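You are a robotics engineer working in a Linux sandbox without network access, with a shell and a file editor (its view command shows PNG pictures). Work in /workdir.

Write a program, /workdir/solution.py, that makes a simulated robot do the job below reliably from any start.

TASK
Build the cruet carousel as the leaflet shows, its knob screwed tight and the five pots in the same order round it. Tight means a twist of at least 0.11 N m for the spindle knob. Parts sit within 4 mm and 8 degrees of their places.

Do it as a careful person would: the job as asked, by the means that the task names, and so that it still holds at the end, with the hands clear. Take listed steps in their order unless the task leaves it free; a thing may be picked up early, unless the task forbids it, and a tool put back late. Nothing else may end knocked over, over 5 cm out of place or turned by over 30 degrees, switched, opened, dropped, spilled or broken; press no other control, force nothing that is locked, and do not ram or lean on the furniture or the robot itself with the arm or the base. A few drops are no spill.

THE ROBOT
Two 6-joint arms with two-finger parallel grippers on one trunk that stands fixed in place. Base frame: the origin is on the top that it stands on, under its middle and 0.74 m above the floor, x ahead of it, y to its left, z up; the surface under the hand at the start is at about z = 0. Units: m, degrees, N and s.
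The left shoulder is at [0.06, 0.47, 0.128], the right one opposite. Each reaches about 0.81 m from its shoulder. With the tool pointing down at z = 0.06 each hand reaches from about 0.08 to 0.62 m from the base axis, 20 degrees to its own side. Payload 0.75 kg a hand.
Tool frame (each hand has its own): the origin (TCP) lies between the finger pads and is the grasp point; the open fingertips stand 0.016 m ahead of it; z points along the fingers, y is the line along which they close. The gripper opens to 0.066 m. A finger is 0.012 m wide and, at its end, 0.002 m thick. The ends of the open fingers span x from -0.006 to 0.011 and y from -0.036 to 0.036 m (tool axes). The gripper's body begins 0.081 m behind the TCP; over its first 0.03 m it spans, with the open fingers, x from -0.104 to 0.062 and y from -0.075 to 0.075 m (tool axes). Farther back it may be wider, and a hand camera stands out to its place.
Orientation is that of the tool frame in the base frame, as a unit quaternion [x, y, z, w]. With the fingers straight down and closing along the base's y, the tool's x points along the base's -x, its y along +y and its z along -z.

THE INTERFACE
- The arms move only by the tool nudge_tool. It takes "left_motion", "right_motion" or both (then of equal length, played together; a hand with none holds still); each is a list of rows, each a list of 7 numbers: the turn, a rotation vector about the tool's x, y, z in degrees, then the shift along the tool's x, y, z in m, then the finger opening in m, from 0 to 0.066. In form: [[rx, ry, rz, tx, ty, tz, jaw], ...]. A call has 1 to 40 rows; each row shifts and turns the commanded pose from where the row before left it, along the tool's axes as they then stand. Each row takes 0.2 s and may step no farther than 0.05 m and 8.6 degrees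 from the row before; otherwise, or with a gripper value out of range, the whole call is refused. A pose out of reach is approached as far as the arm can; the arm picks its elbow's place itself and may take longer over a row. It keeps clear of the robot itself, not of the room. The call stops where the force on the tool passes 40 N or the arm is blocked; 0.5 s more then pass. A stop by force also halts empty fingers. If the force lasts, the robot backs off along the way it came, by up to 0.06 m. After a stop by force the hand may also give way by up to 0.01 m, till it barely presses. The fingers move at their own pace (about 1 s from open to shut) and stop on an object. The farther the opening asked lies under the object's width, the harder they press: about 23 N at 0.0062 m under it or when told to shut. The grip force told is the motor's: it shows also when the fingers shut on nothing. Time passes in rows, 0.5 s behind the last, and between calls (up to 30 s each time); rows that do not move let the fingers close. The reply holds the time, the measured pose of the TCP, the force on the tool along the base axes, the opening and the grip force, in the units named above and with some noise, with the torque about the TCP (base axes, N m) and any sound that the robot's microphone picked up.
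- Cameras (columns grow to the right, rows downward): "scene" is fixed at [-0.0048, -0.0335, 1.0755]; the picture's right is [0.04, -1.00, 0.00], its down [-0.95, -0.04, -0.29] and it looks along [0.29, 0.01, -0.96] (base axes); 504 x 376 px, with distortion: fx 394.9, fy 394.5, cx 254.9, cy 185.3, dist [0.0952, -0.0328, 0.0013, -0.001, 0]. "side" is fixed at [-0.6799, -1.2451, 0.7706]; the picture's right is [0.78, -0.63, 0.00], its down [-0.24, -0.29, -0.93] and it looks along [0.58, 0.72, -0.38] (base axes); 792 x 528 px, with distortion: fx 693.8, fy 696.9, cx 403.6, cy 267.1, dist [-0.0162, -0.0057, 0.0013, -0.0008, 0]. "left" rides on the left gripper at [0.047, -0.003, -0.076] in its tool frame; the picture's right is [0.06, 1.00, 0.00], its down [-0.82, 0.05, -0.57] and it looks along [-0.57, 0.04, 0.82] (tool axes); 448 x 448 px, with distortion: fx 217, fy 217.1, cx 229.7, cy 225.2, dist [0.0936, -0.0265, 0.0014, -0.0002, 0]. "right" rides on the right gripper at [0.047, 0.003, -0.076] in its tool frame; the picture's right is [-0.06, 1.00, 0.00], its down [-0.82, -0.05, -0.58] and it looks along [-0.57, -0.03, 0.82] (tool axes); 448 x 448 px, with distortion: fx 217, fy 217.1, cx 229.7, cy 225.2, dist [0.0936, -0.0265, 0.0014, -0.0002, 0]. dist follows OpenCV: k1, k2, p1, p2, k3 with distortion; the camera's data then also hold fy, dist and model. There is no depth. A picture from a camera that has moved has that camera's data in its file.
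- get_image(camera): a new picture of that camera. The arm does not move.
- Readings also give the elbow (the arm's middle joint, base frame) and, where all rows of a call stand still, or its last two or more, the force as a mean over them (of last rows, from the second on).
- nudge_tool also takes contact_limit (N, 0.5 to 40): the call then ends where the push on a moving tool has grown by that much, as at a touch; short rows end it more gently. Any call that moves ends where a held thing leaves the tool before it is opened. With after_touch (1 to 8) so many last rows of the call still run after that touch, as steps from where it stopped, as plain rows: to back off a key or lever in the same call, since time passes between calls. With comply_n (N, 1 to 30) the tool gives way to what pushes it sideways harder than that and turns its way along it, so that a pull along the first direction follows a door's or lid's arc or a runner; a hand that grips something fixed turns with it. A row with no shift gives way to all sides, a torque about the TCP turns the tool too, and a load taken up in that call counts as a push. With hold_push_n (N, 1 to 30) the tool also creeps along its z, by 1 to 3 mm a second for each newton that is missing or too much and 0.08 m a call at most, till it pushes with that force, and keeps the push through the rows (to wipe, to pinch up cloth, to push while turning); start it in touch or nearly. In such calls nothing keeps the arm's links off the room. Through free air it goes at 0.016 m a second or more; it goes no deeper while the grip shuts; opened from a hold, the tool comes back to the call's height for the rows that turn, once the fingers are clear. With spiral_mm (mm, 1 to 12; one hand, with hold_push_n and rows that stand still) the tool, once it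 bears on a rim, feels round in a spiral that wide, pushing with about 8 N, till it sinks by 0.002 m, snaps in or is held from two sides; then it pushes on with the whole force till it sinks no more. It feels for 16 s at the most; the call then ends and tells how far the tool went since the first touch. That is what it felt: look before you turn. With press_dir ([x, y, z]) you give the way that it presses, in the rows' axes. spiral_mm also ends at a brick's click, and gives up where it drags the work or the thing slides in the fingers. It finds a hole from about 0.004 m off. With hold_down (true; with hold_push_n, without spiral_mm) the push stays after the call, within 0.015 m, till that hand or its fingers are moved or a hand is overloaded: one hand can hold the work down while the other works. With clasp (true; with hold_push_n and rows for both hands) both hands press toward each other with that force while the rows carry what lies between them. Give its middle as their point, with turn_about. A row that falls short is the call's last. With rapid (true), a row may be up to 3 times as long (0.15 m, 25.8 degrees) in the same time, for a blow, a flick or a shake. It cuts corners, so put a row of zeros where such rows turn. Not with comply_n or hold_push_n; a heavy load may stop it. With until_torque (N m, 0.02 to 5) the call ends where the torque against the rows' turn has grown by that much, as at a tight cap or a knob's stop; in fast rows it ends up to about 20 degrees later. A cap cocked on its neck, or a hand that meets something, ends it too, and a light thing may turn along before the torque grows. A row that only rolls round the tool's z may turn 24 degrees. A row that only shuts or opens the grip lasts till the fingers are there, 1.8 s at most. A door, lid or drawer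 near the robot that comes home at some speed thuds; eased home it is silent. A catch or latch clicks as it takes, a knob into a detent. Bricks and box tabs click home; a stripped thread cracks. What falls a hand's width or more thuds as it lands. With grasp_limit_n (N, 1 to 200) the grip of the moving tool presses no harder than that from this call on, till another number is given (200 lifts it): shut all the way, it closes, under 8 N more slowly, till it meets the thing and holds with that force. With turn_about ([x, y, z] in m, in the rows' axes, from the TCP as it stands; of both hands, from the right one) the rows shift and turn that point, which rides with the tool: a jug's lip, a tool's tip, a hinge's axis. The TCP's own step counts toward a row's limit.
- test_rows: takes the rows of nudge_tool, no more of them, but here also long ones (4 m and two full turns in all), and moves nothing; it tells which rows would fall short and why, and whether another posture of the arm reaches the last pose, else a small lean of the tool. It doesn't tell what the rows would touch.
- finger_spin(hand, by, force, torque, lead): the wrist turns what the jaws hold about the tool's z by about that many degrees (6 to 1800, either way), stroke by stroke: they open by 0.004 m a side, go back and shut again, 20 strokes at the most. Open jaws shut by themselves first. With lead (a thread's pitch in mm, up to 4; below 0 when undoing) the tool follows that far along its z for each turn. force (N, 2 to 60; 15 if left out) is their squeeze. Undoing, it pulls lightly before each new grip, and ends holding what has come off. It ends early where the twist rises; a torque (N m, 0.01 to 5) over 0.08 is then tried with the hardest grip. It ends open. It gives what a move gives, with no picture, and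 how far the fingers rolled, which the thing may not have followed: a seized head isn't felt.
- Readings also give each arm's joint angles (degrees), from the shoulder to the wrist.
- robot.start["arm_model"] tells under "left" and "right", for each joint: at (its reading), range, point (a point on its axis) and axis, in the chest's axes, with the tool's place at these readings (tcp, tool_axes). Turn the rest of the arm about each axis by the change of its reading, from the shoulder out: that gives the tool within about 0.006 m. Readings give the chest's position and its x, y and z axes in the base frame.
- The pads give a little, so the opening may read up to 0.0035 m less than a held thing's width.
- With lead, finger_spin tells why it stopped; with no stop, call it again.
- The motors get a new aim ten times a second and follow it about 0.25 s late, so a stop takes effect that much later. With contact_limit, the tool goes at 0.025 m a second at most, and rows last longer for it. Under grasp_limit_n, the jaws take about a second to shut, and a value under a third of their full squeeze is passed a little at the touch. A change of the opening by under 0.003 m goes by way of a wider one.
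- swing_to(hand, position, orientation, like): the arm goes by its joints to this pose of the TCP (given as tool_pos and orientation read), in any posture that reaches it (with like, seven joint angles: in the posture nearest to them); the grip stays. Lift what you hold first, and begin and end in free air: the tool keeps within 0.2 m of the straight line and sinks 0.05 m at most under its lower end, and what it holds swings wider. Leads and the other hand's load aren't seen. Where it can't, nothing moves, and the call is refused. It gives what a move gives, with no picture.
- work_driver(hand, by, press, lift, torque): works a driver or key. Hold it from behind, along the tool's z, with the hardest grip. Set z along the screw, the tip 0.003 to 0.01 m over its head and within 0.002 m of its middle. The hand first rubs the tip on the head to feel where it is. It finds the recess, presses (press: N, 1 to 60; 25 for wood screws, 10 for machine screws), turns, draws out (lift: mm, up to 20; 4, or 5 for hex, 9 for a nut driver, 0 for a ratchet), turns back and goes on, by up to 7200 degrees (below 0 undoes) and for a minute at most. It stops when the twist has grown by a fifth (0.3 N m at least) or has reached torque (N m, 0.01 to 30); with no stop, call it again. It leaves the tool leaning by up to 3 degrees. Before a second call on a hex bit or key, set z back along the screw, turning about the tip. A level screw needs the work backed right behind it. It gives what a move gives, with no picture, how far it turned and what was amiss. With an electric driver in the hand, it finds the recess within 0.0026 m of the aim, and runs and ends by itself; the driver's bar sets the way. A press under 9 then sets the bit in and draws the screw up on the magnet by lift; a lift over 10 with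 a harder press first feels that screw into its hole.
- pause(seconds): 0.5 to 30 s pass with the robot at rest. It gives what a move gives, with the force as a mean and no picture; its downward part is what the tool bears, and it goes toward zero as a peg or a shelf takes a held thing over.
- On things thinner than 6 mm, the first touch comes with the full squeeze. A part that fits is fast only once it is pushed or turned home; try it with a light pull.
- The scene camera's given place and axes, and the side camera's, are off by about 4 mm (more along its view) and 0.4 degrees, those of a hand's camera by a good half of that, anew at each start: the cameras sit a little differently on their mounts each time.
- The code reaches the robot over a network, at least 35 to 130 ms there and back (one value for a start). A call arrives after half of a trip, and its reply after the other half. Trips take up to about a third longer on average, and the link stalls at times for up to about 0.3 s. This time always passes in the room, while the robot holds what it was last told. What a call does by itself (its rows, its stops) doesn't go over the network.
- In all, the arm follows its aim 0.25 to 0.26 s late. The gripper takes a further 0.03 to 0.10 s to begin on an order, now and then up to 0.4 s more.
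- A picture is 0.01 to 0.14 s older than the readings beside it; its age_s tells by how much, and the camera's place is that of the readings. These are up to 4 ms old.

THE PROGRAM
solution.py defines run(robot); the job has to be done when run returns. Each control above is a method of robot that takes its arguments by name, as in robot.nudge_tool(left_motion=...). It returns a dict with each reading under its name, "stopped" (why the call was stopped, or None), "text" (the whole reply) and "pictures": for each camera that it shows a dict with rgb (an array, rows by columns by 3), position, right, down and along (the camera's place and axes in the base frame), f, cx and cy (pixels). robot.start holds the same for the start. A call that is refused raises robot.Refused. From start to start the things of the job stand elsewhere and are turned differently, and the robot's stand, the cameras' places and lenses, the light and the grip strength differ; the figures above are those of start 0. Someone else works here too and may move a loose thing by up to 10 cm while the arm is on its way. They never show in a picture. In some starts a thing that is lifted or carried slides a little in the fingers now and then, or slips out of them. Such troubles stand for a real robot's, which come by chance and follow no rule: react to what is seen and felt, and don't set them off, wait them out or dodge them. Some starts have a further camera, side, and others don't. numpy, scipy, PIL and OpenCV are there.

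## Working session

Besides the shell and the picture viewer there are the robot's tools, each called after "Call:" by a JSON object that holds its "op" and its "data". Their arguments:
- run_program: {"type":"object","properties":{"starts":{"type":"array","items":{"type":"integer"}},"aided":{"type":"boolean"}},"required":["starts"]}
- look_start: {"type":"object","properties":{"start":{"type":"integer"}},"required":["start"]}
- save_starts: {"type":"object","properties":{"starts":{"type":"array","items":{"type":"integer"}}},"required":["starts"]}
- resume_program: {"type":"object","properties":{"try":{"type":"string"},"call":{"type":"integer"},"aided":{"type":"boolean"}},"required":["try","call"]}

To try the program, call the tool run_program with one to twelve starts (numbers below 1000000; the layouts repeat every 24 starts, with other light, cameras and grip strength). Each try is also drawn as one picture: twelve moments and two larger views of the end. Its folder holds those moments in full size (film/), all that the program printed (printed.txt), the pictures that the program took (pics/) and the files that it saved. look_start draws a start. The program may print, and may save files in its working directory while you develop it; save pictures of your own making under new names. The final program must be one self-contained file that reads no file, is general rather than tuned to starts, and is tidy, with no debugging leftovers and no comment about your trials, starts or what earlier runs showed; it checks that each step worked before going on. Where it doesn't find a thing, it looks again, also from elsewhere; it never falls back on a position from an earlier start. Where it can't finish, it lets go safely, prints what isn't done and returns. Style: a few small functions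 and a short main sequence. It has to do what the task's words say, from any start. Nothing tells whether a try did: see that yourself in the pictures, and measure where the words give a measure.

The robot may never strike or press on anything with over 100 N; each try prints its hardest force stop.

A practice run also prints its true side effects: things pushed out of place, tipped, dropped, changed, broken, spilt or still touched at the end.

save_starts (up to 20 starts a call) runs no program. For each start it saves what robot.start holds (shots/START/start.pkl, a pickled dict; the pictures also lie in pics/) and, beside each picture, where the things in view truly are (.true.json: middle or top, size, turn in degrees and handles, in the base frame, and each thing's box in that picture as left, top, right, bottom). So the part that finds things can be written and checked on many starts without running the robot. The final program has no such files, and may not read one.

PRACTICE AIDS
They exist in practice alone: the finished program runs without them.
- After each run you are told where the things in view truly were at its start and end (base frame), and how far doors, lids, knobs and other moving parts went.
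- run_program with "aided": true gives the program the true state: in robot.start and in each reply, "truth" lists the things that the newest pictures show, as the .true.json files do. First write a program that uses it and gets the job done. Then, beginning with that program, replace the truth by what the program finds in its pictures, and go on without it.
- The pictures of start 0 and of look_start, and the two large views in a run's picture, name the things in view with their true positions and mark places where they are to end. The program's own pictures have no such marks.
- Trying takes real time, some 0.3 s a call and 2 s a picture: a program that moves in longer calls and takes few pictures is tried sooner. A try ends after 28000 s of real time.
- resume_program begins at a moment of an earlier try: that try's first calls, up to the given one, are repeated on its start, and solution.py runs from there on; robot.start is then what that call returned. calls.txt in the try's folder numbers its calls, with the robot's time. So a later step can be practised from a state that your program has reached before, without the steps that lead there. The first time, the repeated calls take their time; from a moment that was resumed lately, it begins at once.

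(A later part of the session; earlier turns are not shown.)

View /workdir/v/c.png

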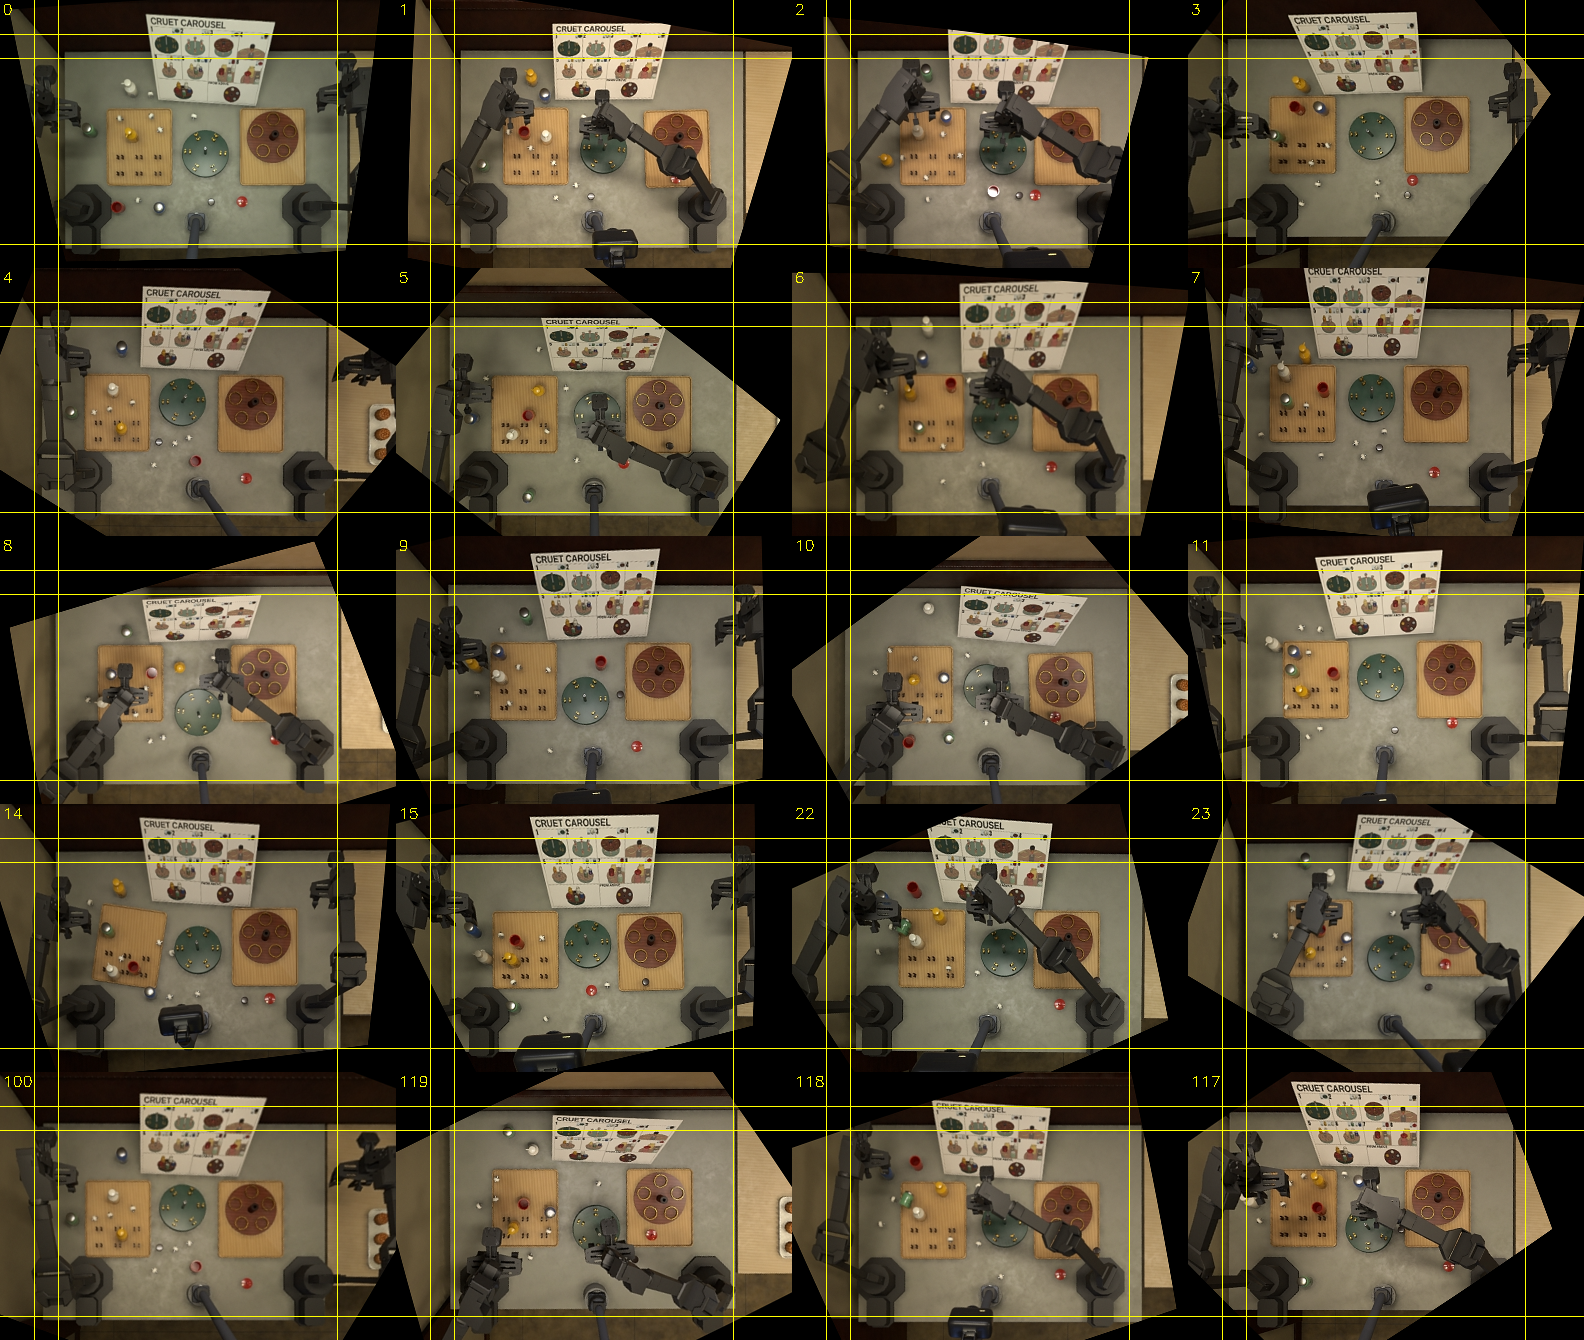

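```bash
cd /workdir && ls && wc -l src/*.py && cat build.sh m5.py && cat src/a_geom.py src/b_parts.py
```

```text
build.sh
cands.pkl
devarm.py
dv.py
ev.py
full.pkl
kin.py
m1.py
m2.py
m3.py
m4.py
m5.py
mock.py
obs.pkl
old
pics
rect.py
runs
shots
solution.py
src
start0
t1.py
t10.py
t11.py
t12.py
t13.py
t14.py
t15.py
t16.py
t17.py
t18.py
t19.py
t2.py
t20.py
t21.py
t22.py
t23.py
t24.py
t25.py
t26.py
t27.py
t28.py
t29.py
t3.py
t4.py
t5.py
t6.py
t7.py
t8.py
t9.py
t_plan.py
t_plan2.py
util.py
v
vis0.py
zoom.py
  135 src/a_geom.py
  160 src/b_parts.py
  176 src/c_arm.py
  348 src/d_plan.py
  344 src/e_see.py
  246 src/f_find.py
  226 src/g_look.py
  237 src/h_job.py
   54 src/x_log.py
   53 src/y_aided.py
 1979 total
cat src/[a-w]_*.py src/x_log.py "$@" > solution.py && python -c "import ast;ast.parse(open('solution.py').read())"
RESUME = None
def run(robot):
    try:
        if RESUME: world = restored(robot, RESUME)
        else:
            robot = Spy(robot); world = robot.world = World(robot)
            survey(world)
            for arm in world.arms[::-1]: learn_errors(world, arm)
            sweep(world, PAINTS, 0.32)
        try: assemble(world)
        except Failed as e: print('FAILED', e); traceback.print_exc()
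        stand_clear(world)
    except Exception: traceback.print_exc()
    save_log()
"""Builds the cruet carousel: six rollers, the platter, the knob, five pots and the lid.

Poses are 4 x 4 matrices in the base frame, lengths are in m unless a table says mm.
Every part is round; its own z is its axis.
"""
from copy import copy
from dataclasses import dataclass, replace
from functools import cached_property
from itertools import product

import cv2
import numpy as np
from scipy.ndimage import gaussian_filter1d, map_coordinates
from scipy.optimize import least_squares
from scipy.spatial.transform import Rotation

MM, DEG = 1e-3, np.pi / 180
X, Y, Z = range(3)
UP = np.array([0.0, 0.0, 1.0])
inv, norm = np.linalg.inv, np.linalg.norm


class Failed(Exception):
    """A step did not work; the text tells why."""


# ---------------------------------------------------------------- geometry

def shift(x=0.0, y=0.0, z=0.0):
    x, y, z = np.broadcast_arrays(x, y, z)
    pose = np.tile(np.eye(4), x.shape + (1, 1))
    pose[..., :3, 3] = np.stack([x, y, z], -1)
    return pose


def rot(axis, angle):
    pose = np.tile(np.eye(4), np.shape(angle) + (1, 1))
    i, j = (axis + 1) % 3, (axis + 2) % 3
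    pose[..., i, i] = pose[..., j, j] = np.cos(angle)
    pose[..., j, i], pose[..., i, j] = np.sin(angle), -np.sin(angle)
    return pose


def moved(pose, change):
    """The pose turned about its own origin by change[:3] and shifted by change[3:]."""
    change = np.asarray(change, float)
    out = np.array(np.broadcast_to(pose, np.broadcast_shapes(pose.shape, change.shape[:-1] + (4, 4))))
    out[..., :3, :3] = Rotation.from_rotvec(change[..., :3]).as_matrix() @ pose[..., :3, :3]
    out[..., :3, 3] += change[..., 3:]
    return out


def difference(a, b):
    """The change that moves pose b to pose a."""
    turn = Rotation.from_matrix(a[..., :3, :3] @ b[..., :3, :3].swapaxes(-1, -2)).as_rotvec()
    return np.concatenate([turn, a[..., :3, 3] - b[..., :3, 3]], -1)


def turn_between(a, b):
    """The least rotation vector that takes direction a to direction b."""
    axis = np.cross(a, b)
    sine = norm(axis, axis=-1, keepdims=True)
    return axis / np.maximum(sine, 1e-9) * np.arctan2(sine, np.sum(a * b, -1, keepdims=True))


def apply(pose, points):
    return points @ pose[..., :3, :3].swapaxes(-1, -2) + pose[..., None, :3, 3]


def around(count):
    return np.arange(count) * 2 * np.pi / count


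def heading(pose, axis=X):
    return np.arctan2(pose[1, axis], pose[0, axis])


def level(pose, height):
    return shift(*pose[:2, 3], height) @ rot(Z, heading(pose))


def apart(a, b):
    """Level distance between two poses."""
    return norm(a[..., :2, 3] - b[..., :2, 3], axis=-1)


# ---------------------------------------------------------------- the arms' kinematics

SHOULDER = {'left': (0.06, 0.47, 0.128), 'right': (0.06, -0.47, 0.128)}
READING_SIGN = {'left': np.array([-1, 1, 1, -1, 1, -1]), 'right': np.ones(6)}
RISE, CRANK, FOREARM, HAND = 0.3, 0.06, 0.3, 0.2
UPPER_ARM, STRAIGHT = np.hypot(RISE, CRANK), np.arctan2(CRANK, RISE)
JOINT_MIN = np.array([-165, -95, 30, -150, 15, -165]) * DEG
JOINT_MAX = np.array([165, 65, 168, 150, 120, 165]) * DEG
DOWN = rot(Y, np.pi)


def links(shoulder, q):
    """The frames of the upper arm, the forearm and the tool."""
    q = np.moveaxis(q, -1, 0)
    upper = shift(*shoulder) @ rot(Z, q[0]) @ rot(Y, q[1])
    fore = upper @ shift(CRANK, 0, RISE) @ rot(Y, q[2])
    tool = fore @ shift(z=FOREARM) @ rot(Z, q[3]) @ rot(Y, q[4]) @ rot(Z, q[5]) @ shift(z=HAND)
    return upper, fore, tool


def tool_at(shoulder, q):
    return links(shoulder, q)[2]


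def joints_for(shoulder, tool, stretch=False):
    """Joint angles for tool poses, NaN where out of reach; with stretch, as far as the arm goes."""
    wrist = tool[..., :3, 3] - HAND * tool[..., :3, Z] - shoulder
    cosine = (np.sum(wrist ** 2, -1) - UPPER_ARM ** 2 - FOREARM ** 2) / (2 * UPPER_ARM * FOREARM)
    bend = np.arccos(np.clip(cosine, -1, np.cos(JOINT_MIN[2] - STRAIGHT + 1e-3) if stretch else 1))
    waist = np.arctan2(wrist[..., Y], wrist[..., X])
    pitch = (np.arctan2(norm(wrist[..., :2], axis=-1), wrist[..., Z])
             - np.arctan2(FOREARM * np.sin(bend), UPPER_ARM + FOREARM * np.cos(bend)))
    m = rot(Y, -pitch - bend) @ rot(Z, -waist) @ tool
    q = np.stack([waist, pitch - STRAIGHT, bend + STRAIGHT, np.arctan2(m[..., 1, 2], m[..., 0, 2]),
                  np.arccos(np.clip(m[..., 2, 2], -1, 1)), np.arctan2(m[..., 2, 1], -m[..., 2, 0])], -1)
    return np.where(in_range(q)[..., None], q, np.nan)


def in_range(q):
    return np.all((q >= JOINT_MIN) & (q <= JOINT_MAX), -1)


def levers(q):
    """How far the arm reaches out beyond each joint: a measure of the weight that the joint bears."""
    q = np.moveaxis(q, -1, 0)
    hand = HAND * (np.sin(q[1] + q[2]) * np.cos(q[4]) + np.cos(q[1] + q[2]) * np.sin(q[4]) * np.cos(q[3]))
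    fore = FOREARM * np.sin(q[1] + q[2]) + 0.4 * hand
    sideways = HAND * np.sin(q[1] + q[2]) * np.sin(q[4]) * np.sin(q[3])
    return np.stack([0 * hand, UPPER_ARM * np.sin(q[1] + STRAIGHT) + 0.6 * fore, fore, -sideways, hand, 0 * hand], -1)


# ---------------------------------------------------------------- the things (sizes in mm)

def drum(radius, low, high, x=0, y=0):
    """A solid: its pose and its half length, half width, corner radius and half height."""
    return shift(x * MM, y * MM, (low + high) / 2 * MM), np.array([0, 0, radius, (high - low) / 2]) * MM


def block(length, width, low, high, x=0, y=0):
    return (shift(x * MM, y * MM, (low + high) / 2 * MM),
            np.array([length / 2, width / 2, 0, (high - low) / 2]) * MM)


def corners(solid):
    """Points that span the solid."""
    pose, (length, width, radius, half) = solid
    x, y = np.cos(around(16) + 0.1), np.sin(around(16) + 0.1)
    rim = np.c_[radius * x + length * np.sign(x), radius * y + width * np.sign(y), 0 * x]
    return apply(pose, np.vstack([rim - half * UP, rim + half * UP]))


def placed(pose, solids):
    return [(pose @ own, size) for own, size in solids]


FORK_RADIUS, AXLE_HEIGHT, RING_RADIUS, PLATTER_HEIGHT, SHOULDER_HEIGHT, LID_HEIGHT = 74.35, 31.7, 75.0, 43.7, 92.0, 39.0
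CRADLES = [(x, y + side) for x in (-45, -115) for y in (-80, 0, 80) for side in (-10, 10)]
TRAY = [block(330, 280, -20, 5), block(330, 6, 0, 12, 0, 137), block(330, 6, 0, 12, 0, -137),
        block(6, 280, 0, 12, 162, 0), block(6, 280, 0, 12, -162, 0)]
CRUET = [drum(23, 0, 60), drum(18, 60, 68), drum(14, 68, 86), drum(25, 77, 86)]
SHAKER = [drum(23, 0, 53), drum(20, 53, 64)]
SOLIDS = {
    'base': [drum(100, -20, 17.6), drum(6, 0, 102)] + [
        solid for angle in around(6) for solid in placed(rot(Z, angle), [block(25.5, 14.6, 0, 39.2, FORK_RADIUS)])],
    'roller': [drum(12, -5.5, 5.5), drum(2.5, -15, 15)],
    'platter': [drum(110, 0, 12), drum(16, 0, 46)],
    'knob': [drum(11, 0, 14), drum(15, 14, 28)],
    'vinegar': CRUET, 'soy': CRUET, 'pepper': SHAKER, 'salt': SHAKER,
    'chilli': [drum(23, 0, 46)],
    'lid': [drum(23.5, 0, 12), drum(7.5, 12, 28)],
    'roller tray': TRAY + [block(14.6, 5.4, 0, 26, x, y) for x, y in CRADLES],
    'platter tray': TRAY,
    'leaflet': placed(rot(Y, 28 * DEG), [block(200, 420, -30, 310, 100)]),
}
POLE = drum(50, 0, 40, -5), drum(36, 0, 130, -5), *placed(shift(-0.01, 0, 0.12) @ rot(Y, -19 * DEG), [drum(24, 0, 700)])
MOUNTS = [solid for x, y, _ in SHOULDER.values()
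          for solid in placed(shift(x, y), [drum(104, -20, 22), drum(68, 0, 165), block(140, 130, 0, 80, -130)])]
POTS = ('vinegar', 'soy', 'salt', 'pepper', 'chilli')      # clockwise from above, as in the leaflet
WEIGHT = {'platter': 1.5, **dict.fromkeys(POTS, 0.6)}       # roughly, against one another
WHEEL_TURNS = (90, 80, 100, 70, 110, 60, 120, 50, 130)
LEANS = (0, 10, -10, 20, -20, 30, -30, 40, -40, 50, -50)

# Where a part is gripped: height on its axis, width there, how far ahead of the TCP that point lies,
# the opening before the grip, and the angles between the fingers and the part's axis.
GRIPS = {
    'roller': (0, 24, 8, 38, WHEEL_TURNS),
    'platter': (32, 32, 2, 60, (0, 10, 20, 30)),
    'knob': (21, 30, 3, 50, (0,)),
    'vinegar': (43, 46, 2, 66, LEANS), 'soy': (43, 46, 2, 66, LEANS),
    'salt': (40, 46, 2, 66, LEANS), 'pepper': (40, 46, 2, 66, LEANS),
    'chilli': (34, 46, 5, 66, LEANS),
    'lid': (23, 15, 9, 40, LEANS[:7]),
}


@dataclass(eq=False)
class Thing:
    kind: str
    pose: np.ndarray
    seat: 'Seat' = None
    sightings: int = 1

    @property
    def fitted(self):
        return self.seat is not None

    @property
    def middle(self):
        return self.solids[0][0][:3, 3]

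    @property
    def solids(self):
        return placed(self.pose, SOLIDS[self.kind])


@dataclass(eq=False)
class Grip:
    """The tool's pose in the part's frame, the part's width there and the opening to come with."""
    pose: np.ndarray
    width: float
    opening: float
    cost: float
    drop: float = 0.0       # how far above its seat the part has to be let go


def grips_of(kind):
    height, width, depth, opening, angles = GRIPS[kind]
    pads = shift(0 if kind == 'knob' else -3 * MM, 0, -depth * MM)      # the knob lies on the wrist's axis
    grips = [Grip(shift(z=height * MM) @ rot(Y, -angle * DEG) @ DOWN @ pads, width * MM, opening * MM,
                  abs(angle - angles[0]) / 20) for angle in angles]
    if kind == 'roller':    # in a tight place: by the wheel's faces, the fingertips just above the axle
        grips.append(Grip(rot(X, np.pi / 2) @ shift(-5.5 * MM, 0, -19 * MM), 11 * MM, 22 * MM, 4.0, 6 * MM))
    return grips


def surface_points(solids):
    """Points on the rims and the underside of round solids."""
    points = []
    for pose, (_, _, radius, half) in solids:
        for r, z in product(np.arange(radius, 0, -0.015), np.linspace(-half, half, 2 + int(half / 0.015))):
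            angles = around(max(8, int(r * 2 * np.pi / 0.012)))
            points.append(apply(pose, np.stack([r * np.cos(angles), r * np.sin(angles), z + 0 * angles], 1)))
    return np.vstack(points)


# The robot as balls (x, y, z, radius): a finger from its inner face, the hand in the tool's frame, the links.
FINGER = np.array([(x, r, z, r) for z, r, xs in [
    (14.5, 1.5, (3, 6, 9)), (11, 2, (2, 5.5, 9)), (6.5, 3, (0, 4, 8.5)), (0, 4.5, (-2, 3, 8)), (-9, 6, (-5, 1, 7.5)),
    (-20, 8, (-9, -1, 7)), (-32, 10, (-13, -1, 11)), (-44, 11, (-17, -1, 15)), (-57, 11, (-21, -1, 18))]
    for x in xs]) * MM
BODY = np.array([(x, y, -84, 17) for x in (-14, 14) for y in range(-60, 61, 15)]
                + [(38, 0, -82, 13), (52, 0, -82, 13)]
                + [(x, y, -112, 25) for x in (-45, -68, -92) for y in (-13, 13)]
                + [(-10, 0, z, 42) for z in (-130, -165, -200)]) * MM
UPPER_BALLS = np.array([(0, 0, z, 40) for z in (170, 210, 250, 295)] + [(60, 0, 300, 45)]) * MM
FORE_BALLS = np.array([(0, 0, z, 42) for z in range(50, 300, 45)]) * MM


def robot_balls(shoulder, q, opening, load=np.zeros((0, 3))):
    """Centres and radii of the balls that cover the arm; load holds points in the tool's frame."""
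    finger = FINGER + (0, opening / 2, 0, 0)
    hand = np.vstack([finger, finger * (1, -1, 1, 1), BODY, np.c_[load, np.zeros(len(load))]])
    groups = UPPER_BALLS, FORE_BALLS, hand
    centres = [apply(frame, balls[:, :3]) for frame, balls in zip(links(shoulder, q), groups)]
    return np.concatenate(centres, -2), np.vstack(groups)[:, 3]


def distance(solid, points):
    """How far the points lie outside the solid (below 0: inside)."""
    pose, (length, width, radius, height) = solid
    x, y, z = np.moveaxis(np.abs((points - pose[:3, 3]) @ pose[:3, :3]) - (length, width, height), -1, 0)
    flat = np.hypot(np.maximum(x, 0), np.maximum(y, 0)) + np.minimum(np.maximum(x, y), 0) - radius
    return np.hypot(np.maximum(flat, 0), np.maximum(z, 0)) + np.minimum(np.maximum(flat, z), 0)


def clearance(centres, radii, solids, enough=0.025):
    """The least gap between the solids and each set of balls, up to the given gap."""
    order = np.resize(np.arange(len(radii)), (-(-len(radii) // 9), 9))       # boxes of nine balls are tested first
    centres, radii = centres[:, order], radii[order]
    low, high = (centres - radii[..., None]).min(2) - enough, (centres + radii[..., None]).max(2) + enough
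    lowest, highest, gap = low.min((0, 1)), high.max((0, 1)), np.full(low.shape[:2], enough)
    for pose, size in solids:
        extent = np.abs(pose[:3, :3]) @ (size[0] + size[2], size[1] + size[2], size[3])
        least, most = pose[:3, 3] - extent, pose[:3, 3] + extent
        if np.all(lowest < most) and np.all(highest > least):
            i, j = np.nonzero(np.all((low < most) & (high > least), 2))
            if len(i):
                gap[i, j] = np.minimum(gap[i, j], (distance((pose, size), centres[i, j]) - radii[j]).min(1))
    return gap.min(1)
```

```bash
cd /workdir && cat src/c_arm.py
```

```text
# ---------------------------------------------------------------- moving an arm

# A soft joint comes to rest beside its aim by a + b * lever + way * (c + d * |lever|) + e * lever degrees, where way
# is the sign of its last motion and e stands for the load. These are first guesses; each move refines them.
LAG = np.array([[0, 0, -0.17, 0, 0], [0.45, 2.5, -0.42, -1.7, 0], [0.15, 0, -0.55, 0, 0],
                [0, 0, -0.18, 0, 0], [0.15, 0, -0.25, 0, 0], [0, 0, -0.25, 0, 0]]) * DEG
LAG_DOUBT = np.array([[0.05, 0, 0.08, 0, 0], [0.3, 1.2, 0.2, 0.8, 1.5], [0.3, 1.0, 0.2, 0.5, 1.5],
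                      [0.1, 0.5, 0.1, 0, 1.5], [0.15, 1.0, 0.1, 0, 1.5], [0.1, 0, 0.1, 0, 0]]) * DEG
LAG_SCATTER = np.array([0.07, 0.2, 0.3, 0.15, 0.25, 0.2]) * DEG
# What the readings may be off by: six joint angles, the sag of shoulder and elbow, the camera's mount, the shoulder's place.
ERROR_DOUBT = np.r_[np.array([2.5] * 6 + [1.0] * 2 + [0.3] * 3) * DEG, np.array([2, 2, 2, 12, 9, 1.5]) * MM]
WIDE = 0.066
PARKED = np.array([0, -22, 75, 0, 105, 0]) * DEG


def lag_terms(q, way):
    lever = levers(q)
    return np.stack([np.ones_like(lever), lever, way, way * np.abs(lever), lever], -1)


def true_joints(q, errors):
    return q + errors[:6] + levers(q) * np.r_[0, errors[6:8], 0, 0, 0]


class Arm:
    """One arm, with what is known of its readings' errors and of its joints' friction."""

    def __init__(self, robot, side):
        self.robot, self.side = robot, side
        self.errors, self.sightings = np.zeros(len(ERROR_DOUBT)), []
        self.lag, self.lag_doubt = LAG.copy(), LAG_DOUBT[:, None] ** 2 * np.eye(5)
        self.way, self.jaw = np.zeros(6), WIDE
        self.carry(None)
        self.take(robot.start)
        self.lose_aim()
        self.mount = inv(tool_at(SHOULDER[side], self.read)) @ camera_pose(robot.start['pictures'][side])

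    def take(self, reply):
        """Notes the readings; the rounded joint angles are refined by the tool's position."""
        q = np.array(reply[self.side + '_joint angles'])[[0, 1, 3, 4, 5, 6]] * READING_SIGN[self.side] * DEG
        places = tool_at(SHOULDER[self.side], q + np.vstack([np.zeros(6), 1e-5 * np.eye(6)]))[:, :3, 3]
        slope = (places[1:] - places[0]).T / 1e-5
        miss = reply[self.side + '_tool_pos'] - places[0]
        self.read = q + slope.T @ np.linalg.solve(slope @ slope.T + 0.01 * np.eye(3), miss)
        self.width, self.reply = reply[self.side + '_grip_width'], reply

    @property
    def shoulder(self):
        return SHOULDER[self.side] + self.errors[14:]

    @property
    def q(self):
        return true_joints(self.read, self.errors)

    @property
    def tool(self):
        return tool_at(self.shoulder, self.q)

    @property
    def load(self):
        """Points on the held part, in the tool's frame."""
        return apply(self.in_hand, surface_points(SOLIDS[self.held.kind])) if self.held else np.zeros((0, 3))

    def lose_aim(self):
        """After a stop the commanded pose is only roughly known."""
        self.aim, self.aim_known = self.read.copy(), False
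        self.way, self.turned_at = np.zeros(6), self.read.copy()

    def expected_lag(self, q):
        return np.sum(self.lag * lag_terms(q, self.way), 1)

    def restore_aim(self):
        """In free air: commands the present pose anew, so that rows start from a known pose."""
        if not self.aim_known:
            self.lose_aim()
            self.aim = self.read - self.expected_lag(self.read)
            pose = tool_at(SHOULDER[self.side], self.aim)
            self.take(self.robot.swing_to(hand=self.side, position=pose[:3, 3].tolist(),
                                          orientation=Rotation.from_matrix(pose[:3, :3]).as_quat().tolist()))
            self.aim_known = True

    def nudge(self, rows, **options):
        self.take(self.robot.nudge_tool(**{self.side + '_motion': np.asarray(rows).tolist()}, **options))
        return self.reply

    def aims_along(self, path):
        """The joint aims that carry the soft joints along the path. A joint that hardly moves keeps its present lag."""
        aims, farthest = [], self.read
        surplus = self.read - self.aim - self.expected_lag(self.read)
        for q in 2 * path - self.errors[:6] - true_joints(path - self.errors[:6], self.errors):
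            turns = ((q - farthest) * self.way <= 0) & (np.abs(q - farthest) > LAG_SCATTER / 2)
            self.way = np.where(turns, np.sign(q - farthest), self.way)
            self.turned_at = np.where(turns, farthest, self.turned_at)
            farthest = np.where((q - farthest) * self.way > 0, q, farthest)
            surplus = np.where(turns, 0, surplus)
            aims.append(q - self.expected_lag(q) - surplus * np.exp(-np.abs(q - self.read) / (0.6 * DEG)))
        return aims

    def rows_through(self, aims):
        poses = [tool_at(self.shoulder, self.aim)]
        for a, b in zip([self.aim] + aims, aims):
            change = difference(tool_at(self.shoulder, b), poses[-1])
            count = int(max(norm(change[:3]) / (8.2 * DEG), norm(change[3:]) / 0.047)) + 1
            poses += list(tool_at(self.shoulder, np.linspace(a, b, count + 1)[1:]))
        steps = inv(poses[:-1]) @ poses[1:]
        return np.c_[Rotation.from_matrix(steps[:, :3, :3]).as_rotvec(degrees=True), steps[:, :3, 3],
                     np.full(len(steps), self.jaw)]

    def follow(self, path, touching=False):
        """Moves through the joint angles of the path, one row for each."""
        aims = self.aims_along(np.reshape(path, (-1, 6)))
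        rows = self.rows_through(aims)
        for first in range(0, len(rows), 40):
            reply = self.nudge(rows[first:first + 40])
            if reply['stopped'] or 'out of reach' in reply['text']:
                self.lose_aim()
                raise Failed(f"the {self.side} arm was stopped: {reply['stopped'] or 'out of reach'}")
        self.aim = aims[-1]
        if self.aim_known and not touching:
            self.learn_lag()

    def learn_lag(self):
        """One Kalman step for the lag of each joint that has run some way."""
        terms, misses = lag_terms(self.read, self.way), self.read - self.aim - self.expected_lag(self.read)
        for j in np.flatnonzero((self.read - self.turned_at) * self.way > 0.7 * DEG):
            doubt = self.lag_doubt[j] + np.diag(LAG_DOUBT[j] ** 2) / 200
            gain = doubt @ terms[j] / (terms[j] @ doubt @ terms[j] + LAG_SCATTER[j] ** 2)
            self.lag[j] += gain * misses[j]
            self.lag_doubt[j] = doubt - np.outer(gain, terms[j] @ doubt)

    def carry(self, thing, in_hand=None):
        """Notes a new load, or none; its share of the lag is learnt afresh."""
        self.held, self.in_hand = thing, in_hand
        self.lag[:, 4] = self.lag_doubt[:, 4] = self.lag_doubt[:, :, 4] = 0
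        if thing:
            self.lag_doubt[:, 4, 4] = (LAG_DOUBT[:, 4] * WEIGHT.get(thing.kind, 0)) ** 2

    def set_jaw(self, opening):
        self.jaw = opening
        self.nudge([[0] * 6 + [opening]])

    def roll(self, angle, step, **options):
        """Turns the wrist alone, in rows of at most the given step."""
        count = int(abs(angle) / step) + 1
        reply = self.nudge([[0, 0, angle / count / DEG, 0, 0, 0, self.jaw]] * count, **options)
        self.aim[5] += angle
        if reply['stopped']:
            self.lose_aim()
        return reply

    def press(self, force, **options):
        """Lets the tool creep straight down till it pushes with the force."""
        self.nudge([[0] * 6 + [self.jaw]] * 2, hold_push_n=force, press_dir=(-self.tool[Z, :3]).tolist(), **options)
        self.lose_aim()

    def line(self, goal, step=0.012):
        """Joint angles along the straight way from here to the goal pose, ending gently."""
        change = difference(goal, self.tool)
        count = int(max(norm(change[3:]), 0.1 * norm(change[:3])) / step) + 2
        share = 1 - np.linspace(1, 0, count + 1)[1:, None] ** 1.5
        path = joints_for(self.shoulder, moved(self.tool, share * change), stretch=True)
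        if np.isnan(path).any():
            raise Failed(f'the {self.side} arm does not reach')
        return path

    def trim(self, goal, within):
        """Takes out what is left of the level offset from the goal, by the waist and the wrist alone."""
        light = np.eye(6)[[0, 3, 4]]
        for _ in range(3):
            miss = (goal - self.tool)[:2, 3]
            if norm(miss) < within:
                break
            slope = (tool_at(self.shoulder, self.q + 1e-5 * light) - self.tool)[:, :2, 3].T / 1e-5
            self.follow(self.q + 0.8 * np.linalg.pinv(slope) @ miss @ light, touching=True)
```

```bash
cd /workdir && cat src/d_plan.py
```

```text
# ---------------------------------------------------------------- planning

TALLEST = 0.105         # no loose thing stands higher
JOINT_PACE = np.array([0.5, 0.5, 0.35, 0.2, 0.25, 0.12])       # rough tool travel for a radian of each joint


@dataclass(eq=False)
class Seat:
    """A place for a part, in the frame of the thing that holds it (None: the table)."""
    holder: Thing
    local: np.ndarray
    cost: float = 0.0

    @property
    def pose(self):
        return self.holder.pose @ self.local if self.holder else self.local


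@dataclass(eq=False)
class Choice:
    """One way to take a part to a seat; pick is the tool's pose at the part."""
    thing: Thing
    arm: Arm
    grip: Grip
    pick: np.ndarray
    seat: Seat
    cost: float


class World:
    """The arms and the things, as last seen."""

    def __init__(self, robot):
        self.robot, self.things = robot, []
        self.arms = [Arm(robot, side) for side in SHOULDER]
        self.chance = np.random.default_rng(0)

    @property
    def stand(self):
        """The robot's fixed parts, which lie off their places by as much as the scene camera errs."""
        return placed(shift(*np.mean([arm.errors[14:16] for arm in self.arms], 0) * (0.7, 0.95)), list(POLE) + MOUNTS)

    def all(self, *kinds):
        return [thing for thing in self.things if thing.kind in kinds]

    def one(self, kind):
        if not self.all(kind):
            raise Failed(f'the {kind} was not found')
        return self.all(kind)[0]

    def loose(self, *kinds):
        return [thing for thing in self.all(*kinds) if not thing.fitted and all(thing is not arm.held for arm in self.arms)]

    def fitted(self, kind):
        return next((thing for thing in self.all(kind) if thing.fitted), None)

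    @property
    def holders(self):
        """The base and the loose platter, or the platter alone once it covers the base."""
        return [self.fitted('platter')] if self.fitted('platter') else [self.one('base'), self.one('platter')]

    def wanted(self, kind):
        """How many parts of that kind are still to be fitted."""
        return (6 if kind == 'roller' else 1) - sum(thing.fitted for thing in self.all(kind))

    def missing(self, kinds):
        return [kind for kind in kinds if len(self.loose(kind)) < self.wanted(kind)]

    def record(self, seen):
        """Notes a sighting, as a new thing or as one known near there."""
        for thing in self.loose(seen.kind):
            if norm(thing.middle - seen.middle) < 0.018:
                thing.pose, thing.sightings = seen.pose, thing.sightings + 1
                return thing
        self.things.insert(0, seen)
        return seen

    def move(self, holder, pose):
        """Gives the thing a new pose; what is fitted to it goes along."""
        change, holder.pose = pose @ inv(holder.pose), pose
        for thing in self.things:
            if thing.fitted and thing.seat.holder is holder:
                self.move(thing, change @ thing.pose)

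    def slide(self, holder, pose):
        """As move, but what the thing is fitted to is shifted along."""
        if holder.fitted:
            self.move(holder.seat.holder, shift(*(pose - holder.pose)[:2, 3]) @ holder.seat.holder.pose)
        self.move(holder, pose)

    def nearest_arm(self, place):
        return min(self.arms, key=lambda arm: norm(arm.shoulder - place))

    def other(self, arm):
        return self.arms[arm is self.arms[0]]

    def solids(self, *but):
        """What stands in the way. The walls are taken to stand close behind the outermost things."""
        held = [arm.held for arm in self.arms]
        far, left = np.max([(0.61, 0.52)] + [thing.pose[:2, 3] for thing in self.all(*GRIPS)], 0) / MM
        room = [block(4000, 4000, -100, 0), block(200, 4000, 0, 2000, far + 170), block(4000, 200, 0, 2000, 0, left + 190)]
        return room + self.stand + [solid for thing in self.things
                                    if thing not in but and thing not in held for solid in thing.solids]

    def gaps(self, arm, q, opening, load=np.zeros((0, 3)), but=()):
        """The arm's clearance in each posture; far below 0 for those out of reach."""
        gap, good = np.full(len(q), -1.0), in_range(q)
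        if good.any():
            gap[good] = clearance(*robot_balls(arm.shoulder, q[good], opening, load), self.solids(*but))
        return gap


def strain(q):
    """A cost for postures near the end of a joint's range."""
    slack = np.minimum(q - JOINT_MIN, JOINT_MAX - q) / DEG
    return np.nan_to_num(np.sum(np.clip(1 - slack / 20, 0, 1) ** 2, -1) * 2, nan=np.inf)


def travel_between(a, b):
    return norm((a - b) * JOINT_PACE, axis=-1)


def legs_through(arm, waypoints):
    """Dense joint angles through the waypoints. A held part keeps its axis as level as it is at the ends."""
    legs = [np.linspace(a, b, int(travel_between(a, b) / 0.008) + 2) for a, b in zip(waypoints, waypoints[1:])]
    if arm.held and arm.held.kind != 'roller':
        for i, leg in enumerate(legs):
            tools = tool_at(arm.shoulder, leg)
            axes = (tools @ arm.in_hand)[:, :3, Z]
            if min(axes[0, Z], axes[-1, Z]) > 0.95:
                wanted = np.linspace(axes[0], axes[-1], len(leg))
                wrists = moved(tools @ shift(z=-HAND), np.c_[turn_between(axes, wanted), np.zeros((len(leg), 3))])
                legs[i] = joints_for(arm.shoulder, wrists @ shift(z=HAND))
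    return legs


def is_clear(world, arm, legs, margin, but):
    """Whether the way keeps the margin and passes over all that may stand unseen; both may shrink toward its ends."""
    path = np.vstack(legs)
    steps = travel_between(path[1:], path[:-1])
    if not np.all(steps < 0.04):
        return False
    centres, radii = robot_balls(arm.shoulder, path, max(arm.width, arm.jaw), arm.load)
    tools, lowest = tool_at(arm.shoulder, path), (centres[..., Z] - radii).min(1)
    if np.any(lowest < np.minimum(np.minimum(*(lowest[i] + apart(tools, tools[i]) - 0.025 for i in (0, -1))), TALLEST)):
        return False
    gap = clearance(centres, radii, world.solids(*but))
    run = np.r_[0, np.cumsum(steps)]
    needed = np.minimum(min(gap[0], 0.01) + 0.15 * run, min(gap[-1], 0.01) + 0.15 * (run[-1] - run)) - 1.5 * MM
    return np.all(gap >= np.minimum(needed, margin))


def route(world, arm, start, goal, margin=0.02, but=()):
    """Legs from one posture to another: straight, over a raised way, or by a detour."""
    def raised(q, height):
        return joints_for(arm.shoulder, shift(z=height) @ tool_at(arm.shoulder, q), stretch=True)

    heights = (0, 0.03, 0.06, 0.1, 0.15, 0.22)
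    ways = [[raised(q, h) for q, h in zip((start, goal), pair) if h] for pair in sorted(product(heights, heights), key=sum)]
    for _ in range(80):
        a, b = (raised(q, world.chance.choice(heights[1:5])) for q in (start, goal))
        via = a + (b - a) * world.chance.uniform(0.2, 0.8) + world.chance.normal(size=6) * (15, 12, 15, 0, 0, 0) * DEG
        via[4] += np.sum((a + b)[[1, 2, 4]]) / 2 - np.sum(via[[1, 2, 4]])
        if arm.held and in_range(via):
            pose = tool_at(arm.shoulder, via)
            axes = (tool_at(arm.shoulder, np.array([via, b])) @ arm.in_hand)[:, :3, Z]
            via = joints_for(arm.shoulder, moved(pose, np.r_[turn_between(*axes) * (axes[1, Z] > 0.95), 0, 0, 0]), True)
        ways.append([a, via, b])
    for way in ways:
        if not np.isnan(way).any():
            legs = legs_through(arm, [start] + way + [goal])
            if is_clear(world, arm, legs, margin, but):
                return legs
    raise Failed(f'no free way for the {arm.side} arm')


def paced(shoulder, leg, stride):
    """Picks from a dense leg one posture for each row, so that the tool starts and stops gently."""
    tools = tool_at(shoulder, leg)
    change = difference(tools[1:], tools[:-1])
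    run = np.r_[0, np.cumsum(np.maximum(norm(change[:, 3:], axis=1), norm(change[:, :3], axis=1) * stride / (7.5 * DEG)))]
    count = int(np.ceil(run[-1] / stride)) + 1
    strides = np.minimum(1, 0.5 * np.minimum(np.arange(count) + 1, count - np.arange(count)))
    stops = np.cumsum(strides) / strides.sum() * run[-1]
    return np.stack([np.interp(stops, run, angles) for angles in leg.T], 1)


def travel(world, arm, goal, lead_in=np.zeros((0, 6)), but=()):
    """Takes the arm to the goal posture by a free way, after the given first rows."""
    legs = route(world, arm, lead_in[-1] if len(lead_in) else arm.q, goal, but=but)
    if not len(lead_in):
        arm.restore_aim()
    stride = 0.03 if arm.held and arm.held.kind != 'roller' else 0.042
    arm.follow(np.vstack([lead_in] + [paced(arm.shoulder, leg, stride) for leg in legs]))


def park(world, arm):
    if travel_between(arm.q, PARKED) > 0.1:
        travel(world, arm, PARKED)


def viewpoint(world, arm, target, range_, near):
    """The free posture nearest to the given one from which the hand's camera has the target in plain view."""
    target = np.asarray(target, float)
    bearing = np.arctan2(*(target - arm.shoulder)[[Y, X]])
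    lean, roll, far = map(np.array, zip(*product(np.arange(-30, 61, 10), np.arange(-150, 151, 15), (1, 1.15, 1.4))))
    sight = arm.mount[:3, 3] + range_ * far[:, None] * (-np.sin(8 * DEG), 0, np.cos(8 * DEG))
    tools = shift(*target) @ rot(Z, bearing) @ rot(Y, -lean * DEG) @ DOWN @ rot(Z, roll * DEG) @ shift(*-sight.T)
    q = joints_for(arm.shoulder, tools)
    cost = travel_between(q, near) * 10 + strain(q) + np.abs(lean) / 60 + 3 * (far - 1)
    cost += 80 * np.clip(TALLEST + 0.015 - tools[:, Z, 3], 0, None)
    best = np.argsort(cost)[:120]
    best = best[world.gaps(arm, q[best], WIDE) > 0.02]
    if not len(best):
        raise Failed(f'the {arm.side} arm has no view of the place')
    return q[best[0]]


# ---------------------------------------------------------------- choosing a grip

HOVER = {'roller': 0.023, 'platter': 0.068, 'knob': 0.015, 'lid': 0.016}
BACK_OFF = 0.055
AWKWARD = 12            # a cost above which other ways are tried


def hover_height(kind):
    return HOVER.get(kind, 0.018)


def turned_poses(kind, pose):
    """All poses in which the round part looks the same."""
    poses = pose @ rot(Z, around(48 if kind == 'roller' else 24))
    return np.vstack([poses, poses @ DOWN]) if kind == 'roller' else poses


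def stand_costs(world, arm, thing, grip, tools, opening, but):
    """What it costs to have the tool at these poses, to lift it from there and to back off from there."""
    cost, good = np.full(len(tools), np.inf), np.flatnonzero(tools[:, Z, Z] < -0.5)
    q = joints_for(arm.shoulder, tools[good])
    above = joints_for(arm.shoulder, shift(z=hover_height(thing.kind)) @ tools[good])
    good, q, above = (a[in_range(q) & in_range(above)] for a in (good, q, above))
    gap = np.minimum(world.gaps(arm, q, opening, but=but), world.gaps(arm, above, grip.width, but=but))
    for back in (0.3, 0.6, 1):
        behind = joints_for(arm.shoulder, tools[good] @ shift(z=-back * BACK_OFF), stretch=True)
        gap = np.minimum(gap, world.gaps(arm, behind, opening, but=but))
    lean = np.arccos(np.clip(-tools[good, Z, Z], -1, 1))
    tight = np.where(gap > 0.5 * MM, 12 * np.exp(-gap / (2 * MM)) + np.exp(-gap / (8 * MM)), np.inf)
    cost[good] = tight + strain(q) + strain(above) + (lean / (25 * DEG)) ** 2 + 0.2 * np.abs(q[:, 5])
    return cost


def best_put(world, arm, thing, grip, seats, near=None):
    """The cheapest way to hold the gripped thing in one of the seats: cost, seat and the tool's pose."""
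    ends = np.array([turned_poses(thing.kind, seat.pose) for seat in seats])
    tools = shift(z=grip.drop) @ ends.reshape(-1, 4, 4) @ grip.pose
    outward = (ends - world.one('base').pose)[..., :2, 3].reshape(-1, 2)
    camera_outside = np.sum(tools[:, :2, X] * outward, 1).clip(-0.07, 0.07) / 0.07
    holder = [world.one('base')] if thing.kind == 'platter' else []
    cost = (stand_costs(world, arm, thing, grip, tools, grip.width + 0.008, [thing] + holder)
            + np.repeat([seat.cost for seat in seats], ends.shape[1]) + camera_outside)
    if near is not None:
        cost += np.minimum(norm(difference(tools, near)[:, :3], axis=1) / (5 * DEG), 4)
    best = np.argmin(cost)
    return cost[best], seats[best // ends.shape[1]], tools[best]


def choices(world, thing, seats, arms=None):
    """Ways to take the thing to one of the seats, the best first."""
    found, poses = [], turned_poses(thing.kind, thing.pose)
    for arm, grip in product(arms or world.arms, grips_of(thing.kind)):
        picks = poses @ grip.pose
        costs = stand_costs(world, arm, thing, grip, picks, grip.opening, [thing])
        if np.isfinite(costs).any():
            cost, seat, _ = best_put(world, arm, thing, grip, seats)
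            if np.isfinite(cost):
                found.append(Choice(thing, arm, grip, picks[np.argmin(costs)], seat, grip.cost + costs.min() + cost))
    return sorted(found, key=lambda choice: choice.cost)


def free_spots(world, thing, count=4):
    """Seats on the bare table, near its middle and well away from everything else."""
    hub = world.one('base').pose[:3, 3]
    spots = np.array([(x, y, 0.012) for x in np.arange(0.07, 0.52, 0.02) for y in np.arange(-0.2, 0.46, 0.02)])
    room = np.min([distance(solid, spots) for solid in world.solids(thing)[1:]], 0)
    cost = 20 * np.abs(spots[:, Y]) + 8 * spots[:, X] + 100 * np.clip(0.075 - room, 0, None)
    cost[(room < 0.035) | (norm(spots - hub, axis=1) < 0.145)] = np.inf
    seats = []
    while len(seats) < count and np.isfinite(cost).any():
        spot = spots[np.argmin(cost)]
        seats.append(Seat(None, shift(*spot[:2]), cost.min() / 2))
        cost[norm(spots - spot, axis=1) < 0.06] = np.inf
    if thing.kind == 'roller':
        lying = shift(z=12 * MM) @ rot(Z, around(6) / 2) @ rot(Y, np.pi / 2)
        return [Seat(None, seat.local @ pose, seat.cost) for seat in seats for pose in lying]
    return seats


def by_relay(world, thing, seats):
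    """The best first leg of a way that sets the thing down on the table and grips it anew; its cost is that of both."""
    start, found = thing.pose, []
    for spot in free_spots(world, thing, 2 if thing.kind == 'roller' else 4):
        for first in choices(world, thing, [spot])[:1]:
            thing.pose = spot.pose
            for second in choices(world, thing, seats)[:1]:
                first.cost += second.cost
                found.append(first)
            thing.pose = start
    return sorted(found, key=lambda choice: choice.cost)


def ways_for(world, thing, seats):
    """Ways to the seats, the best first: straight there or, if that is awkward, by way of the table."""
    found = choices(world, thing, seats)
    if not found or found[0].cost - found[0].seat.cost > AWKWARD:
        found = sorted(found + by_relay(world, thing, seats), key=lambda choice: choice.cost)
    return found


def next_move(world, thing, seats):
    """The move that brings the thing nearer to its seat; it may be that of a loose neighbour which is in the way."""
    found = ways_for(world, thing, seats)
    if not found or found[0].cost - found[0].seat.cost > AWKWARD:
        everything = world.things
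        loose = [other for other in world.all(*GRIPS) if not other.fitted and other is not thing]
        world.things = [other for other in everything if other not in loose]
        freed = ways_for(world, thing, seats)
        world.things = everything
        if freed and (not found or freed[0].cost < found[0].cost - 6):
            arm, stands = freed[0].arm, freed[0].pick @ shift(z=-BACK_OFF * np.linspace(0, 1, 4))
            balls = robot_balls(arm.shoulder, joints_for(arm.shoulder, stands, stretch=True), freed[0].grip.opening)
            gap, other = min(((clearance(*balls, other.solids).min(), other) for other in loose), key=lambda pair: pair[0])
            if gap < 4 * MM:
                found = choices(world, other, free_spots(world, other))[:1] + found
    if not found:
        raise Failed(f'no grip on the {thing.kind} is free')
    return found[0]


def fork_seats(base):
    seat = shift(FORK_RADIUS * MM, 0, AXLE_HEIGHT * MM) @ rot(Y, np.pi / 2)
    return [Seat(base, rot(Z, angle) @ seat) for angle in around(6)]


def ring_seats(platter):
    """The five rings, clockwise from above."""
    return [Seat(platter, rot(Z, -angle) @ shift(RING_RADIUS * MM, 0, 6 * MM)) for angle in around(5)]
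```

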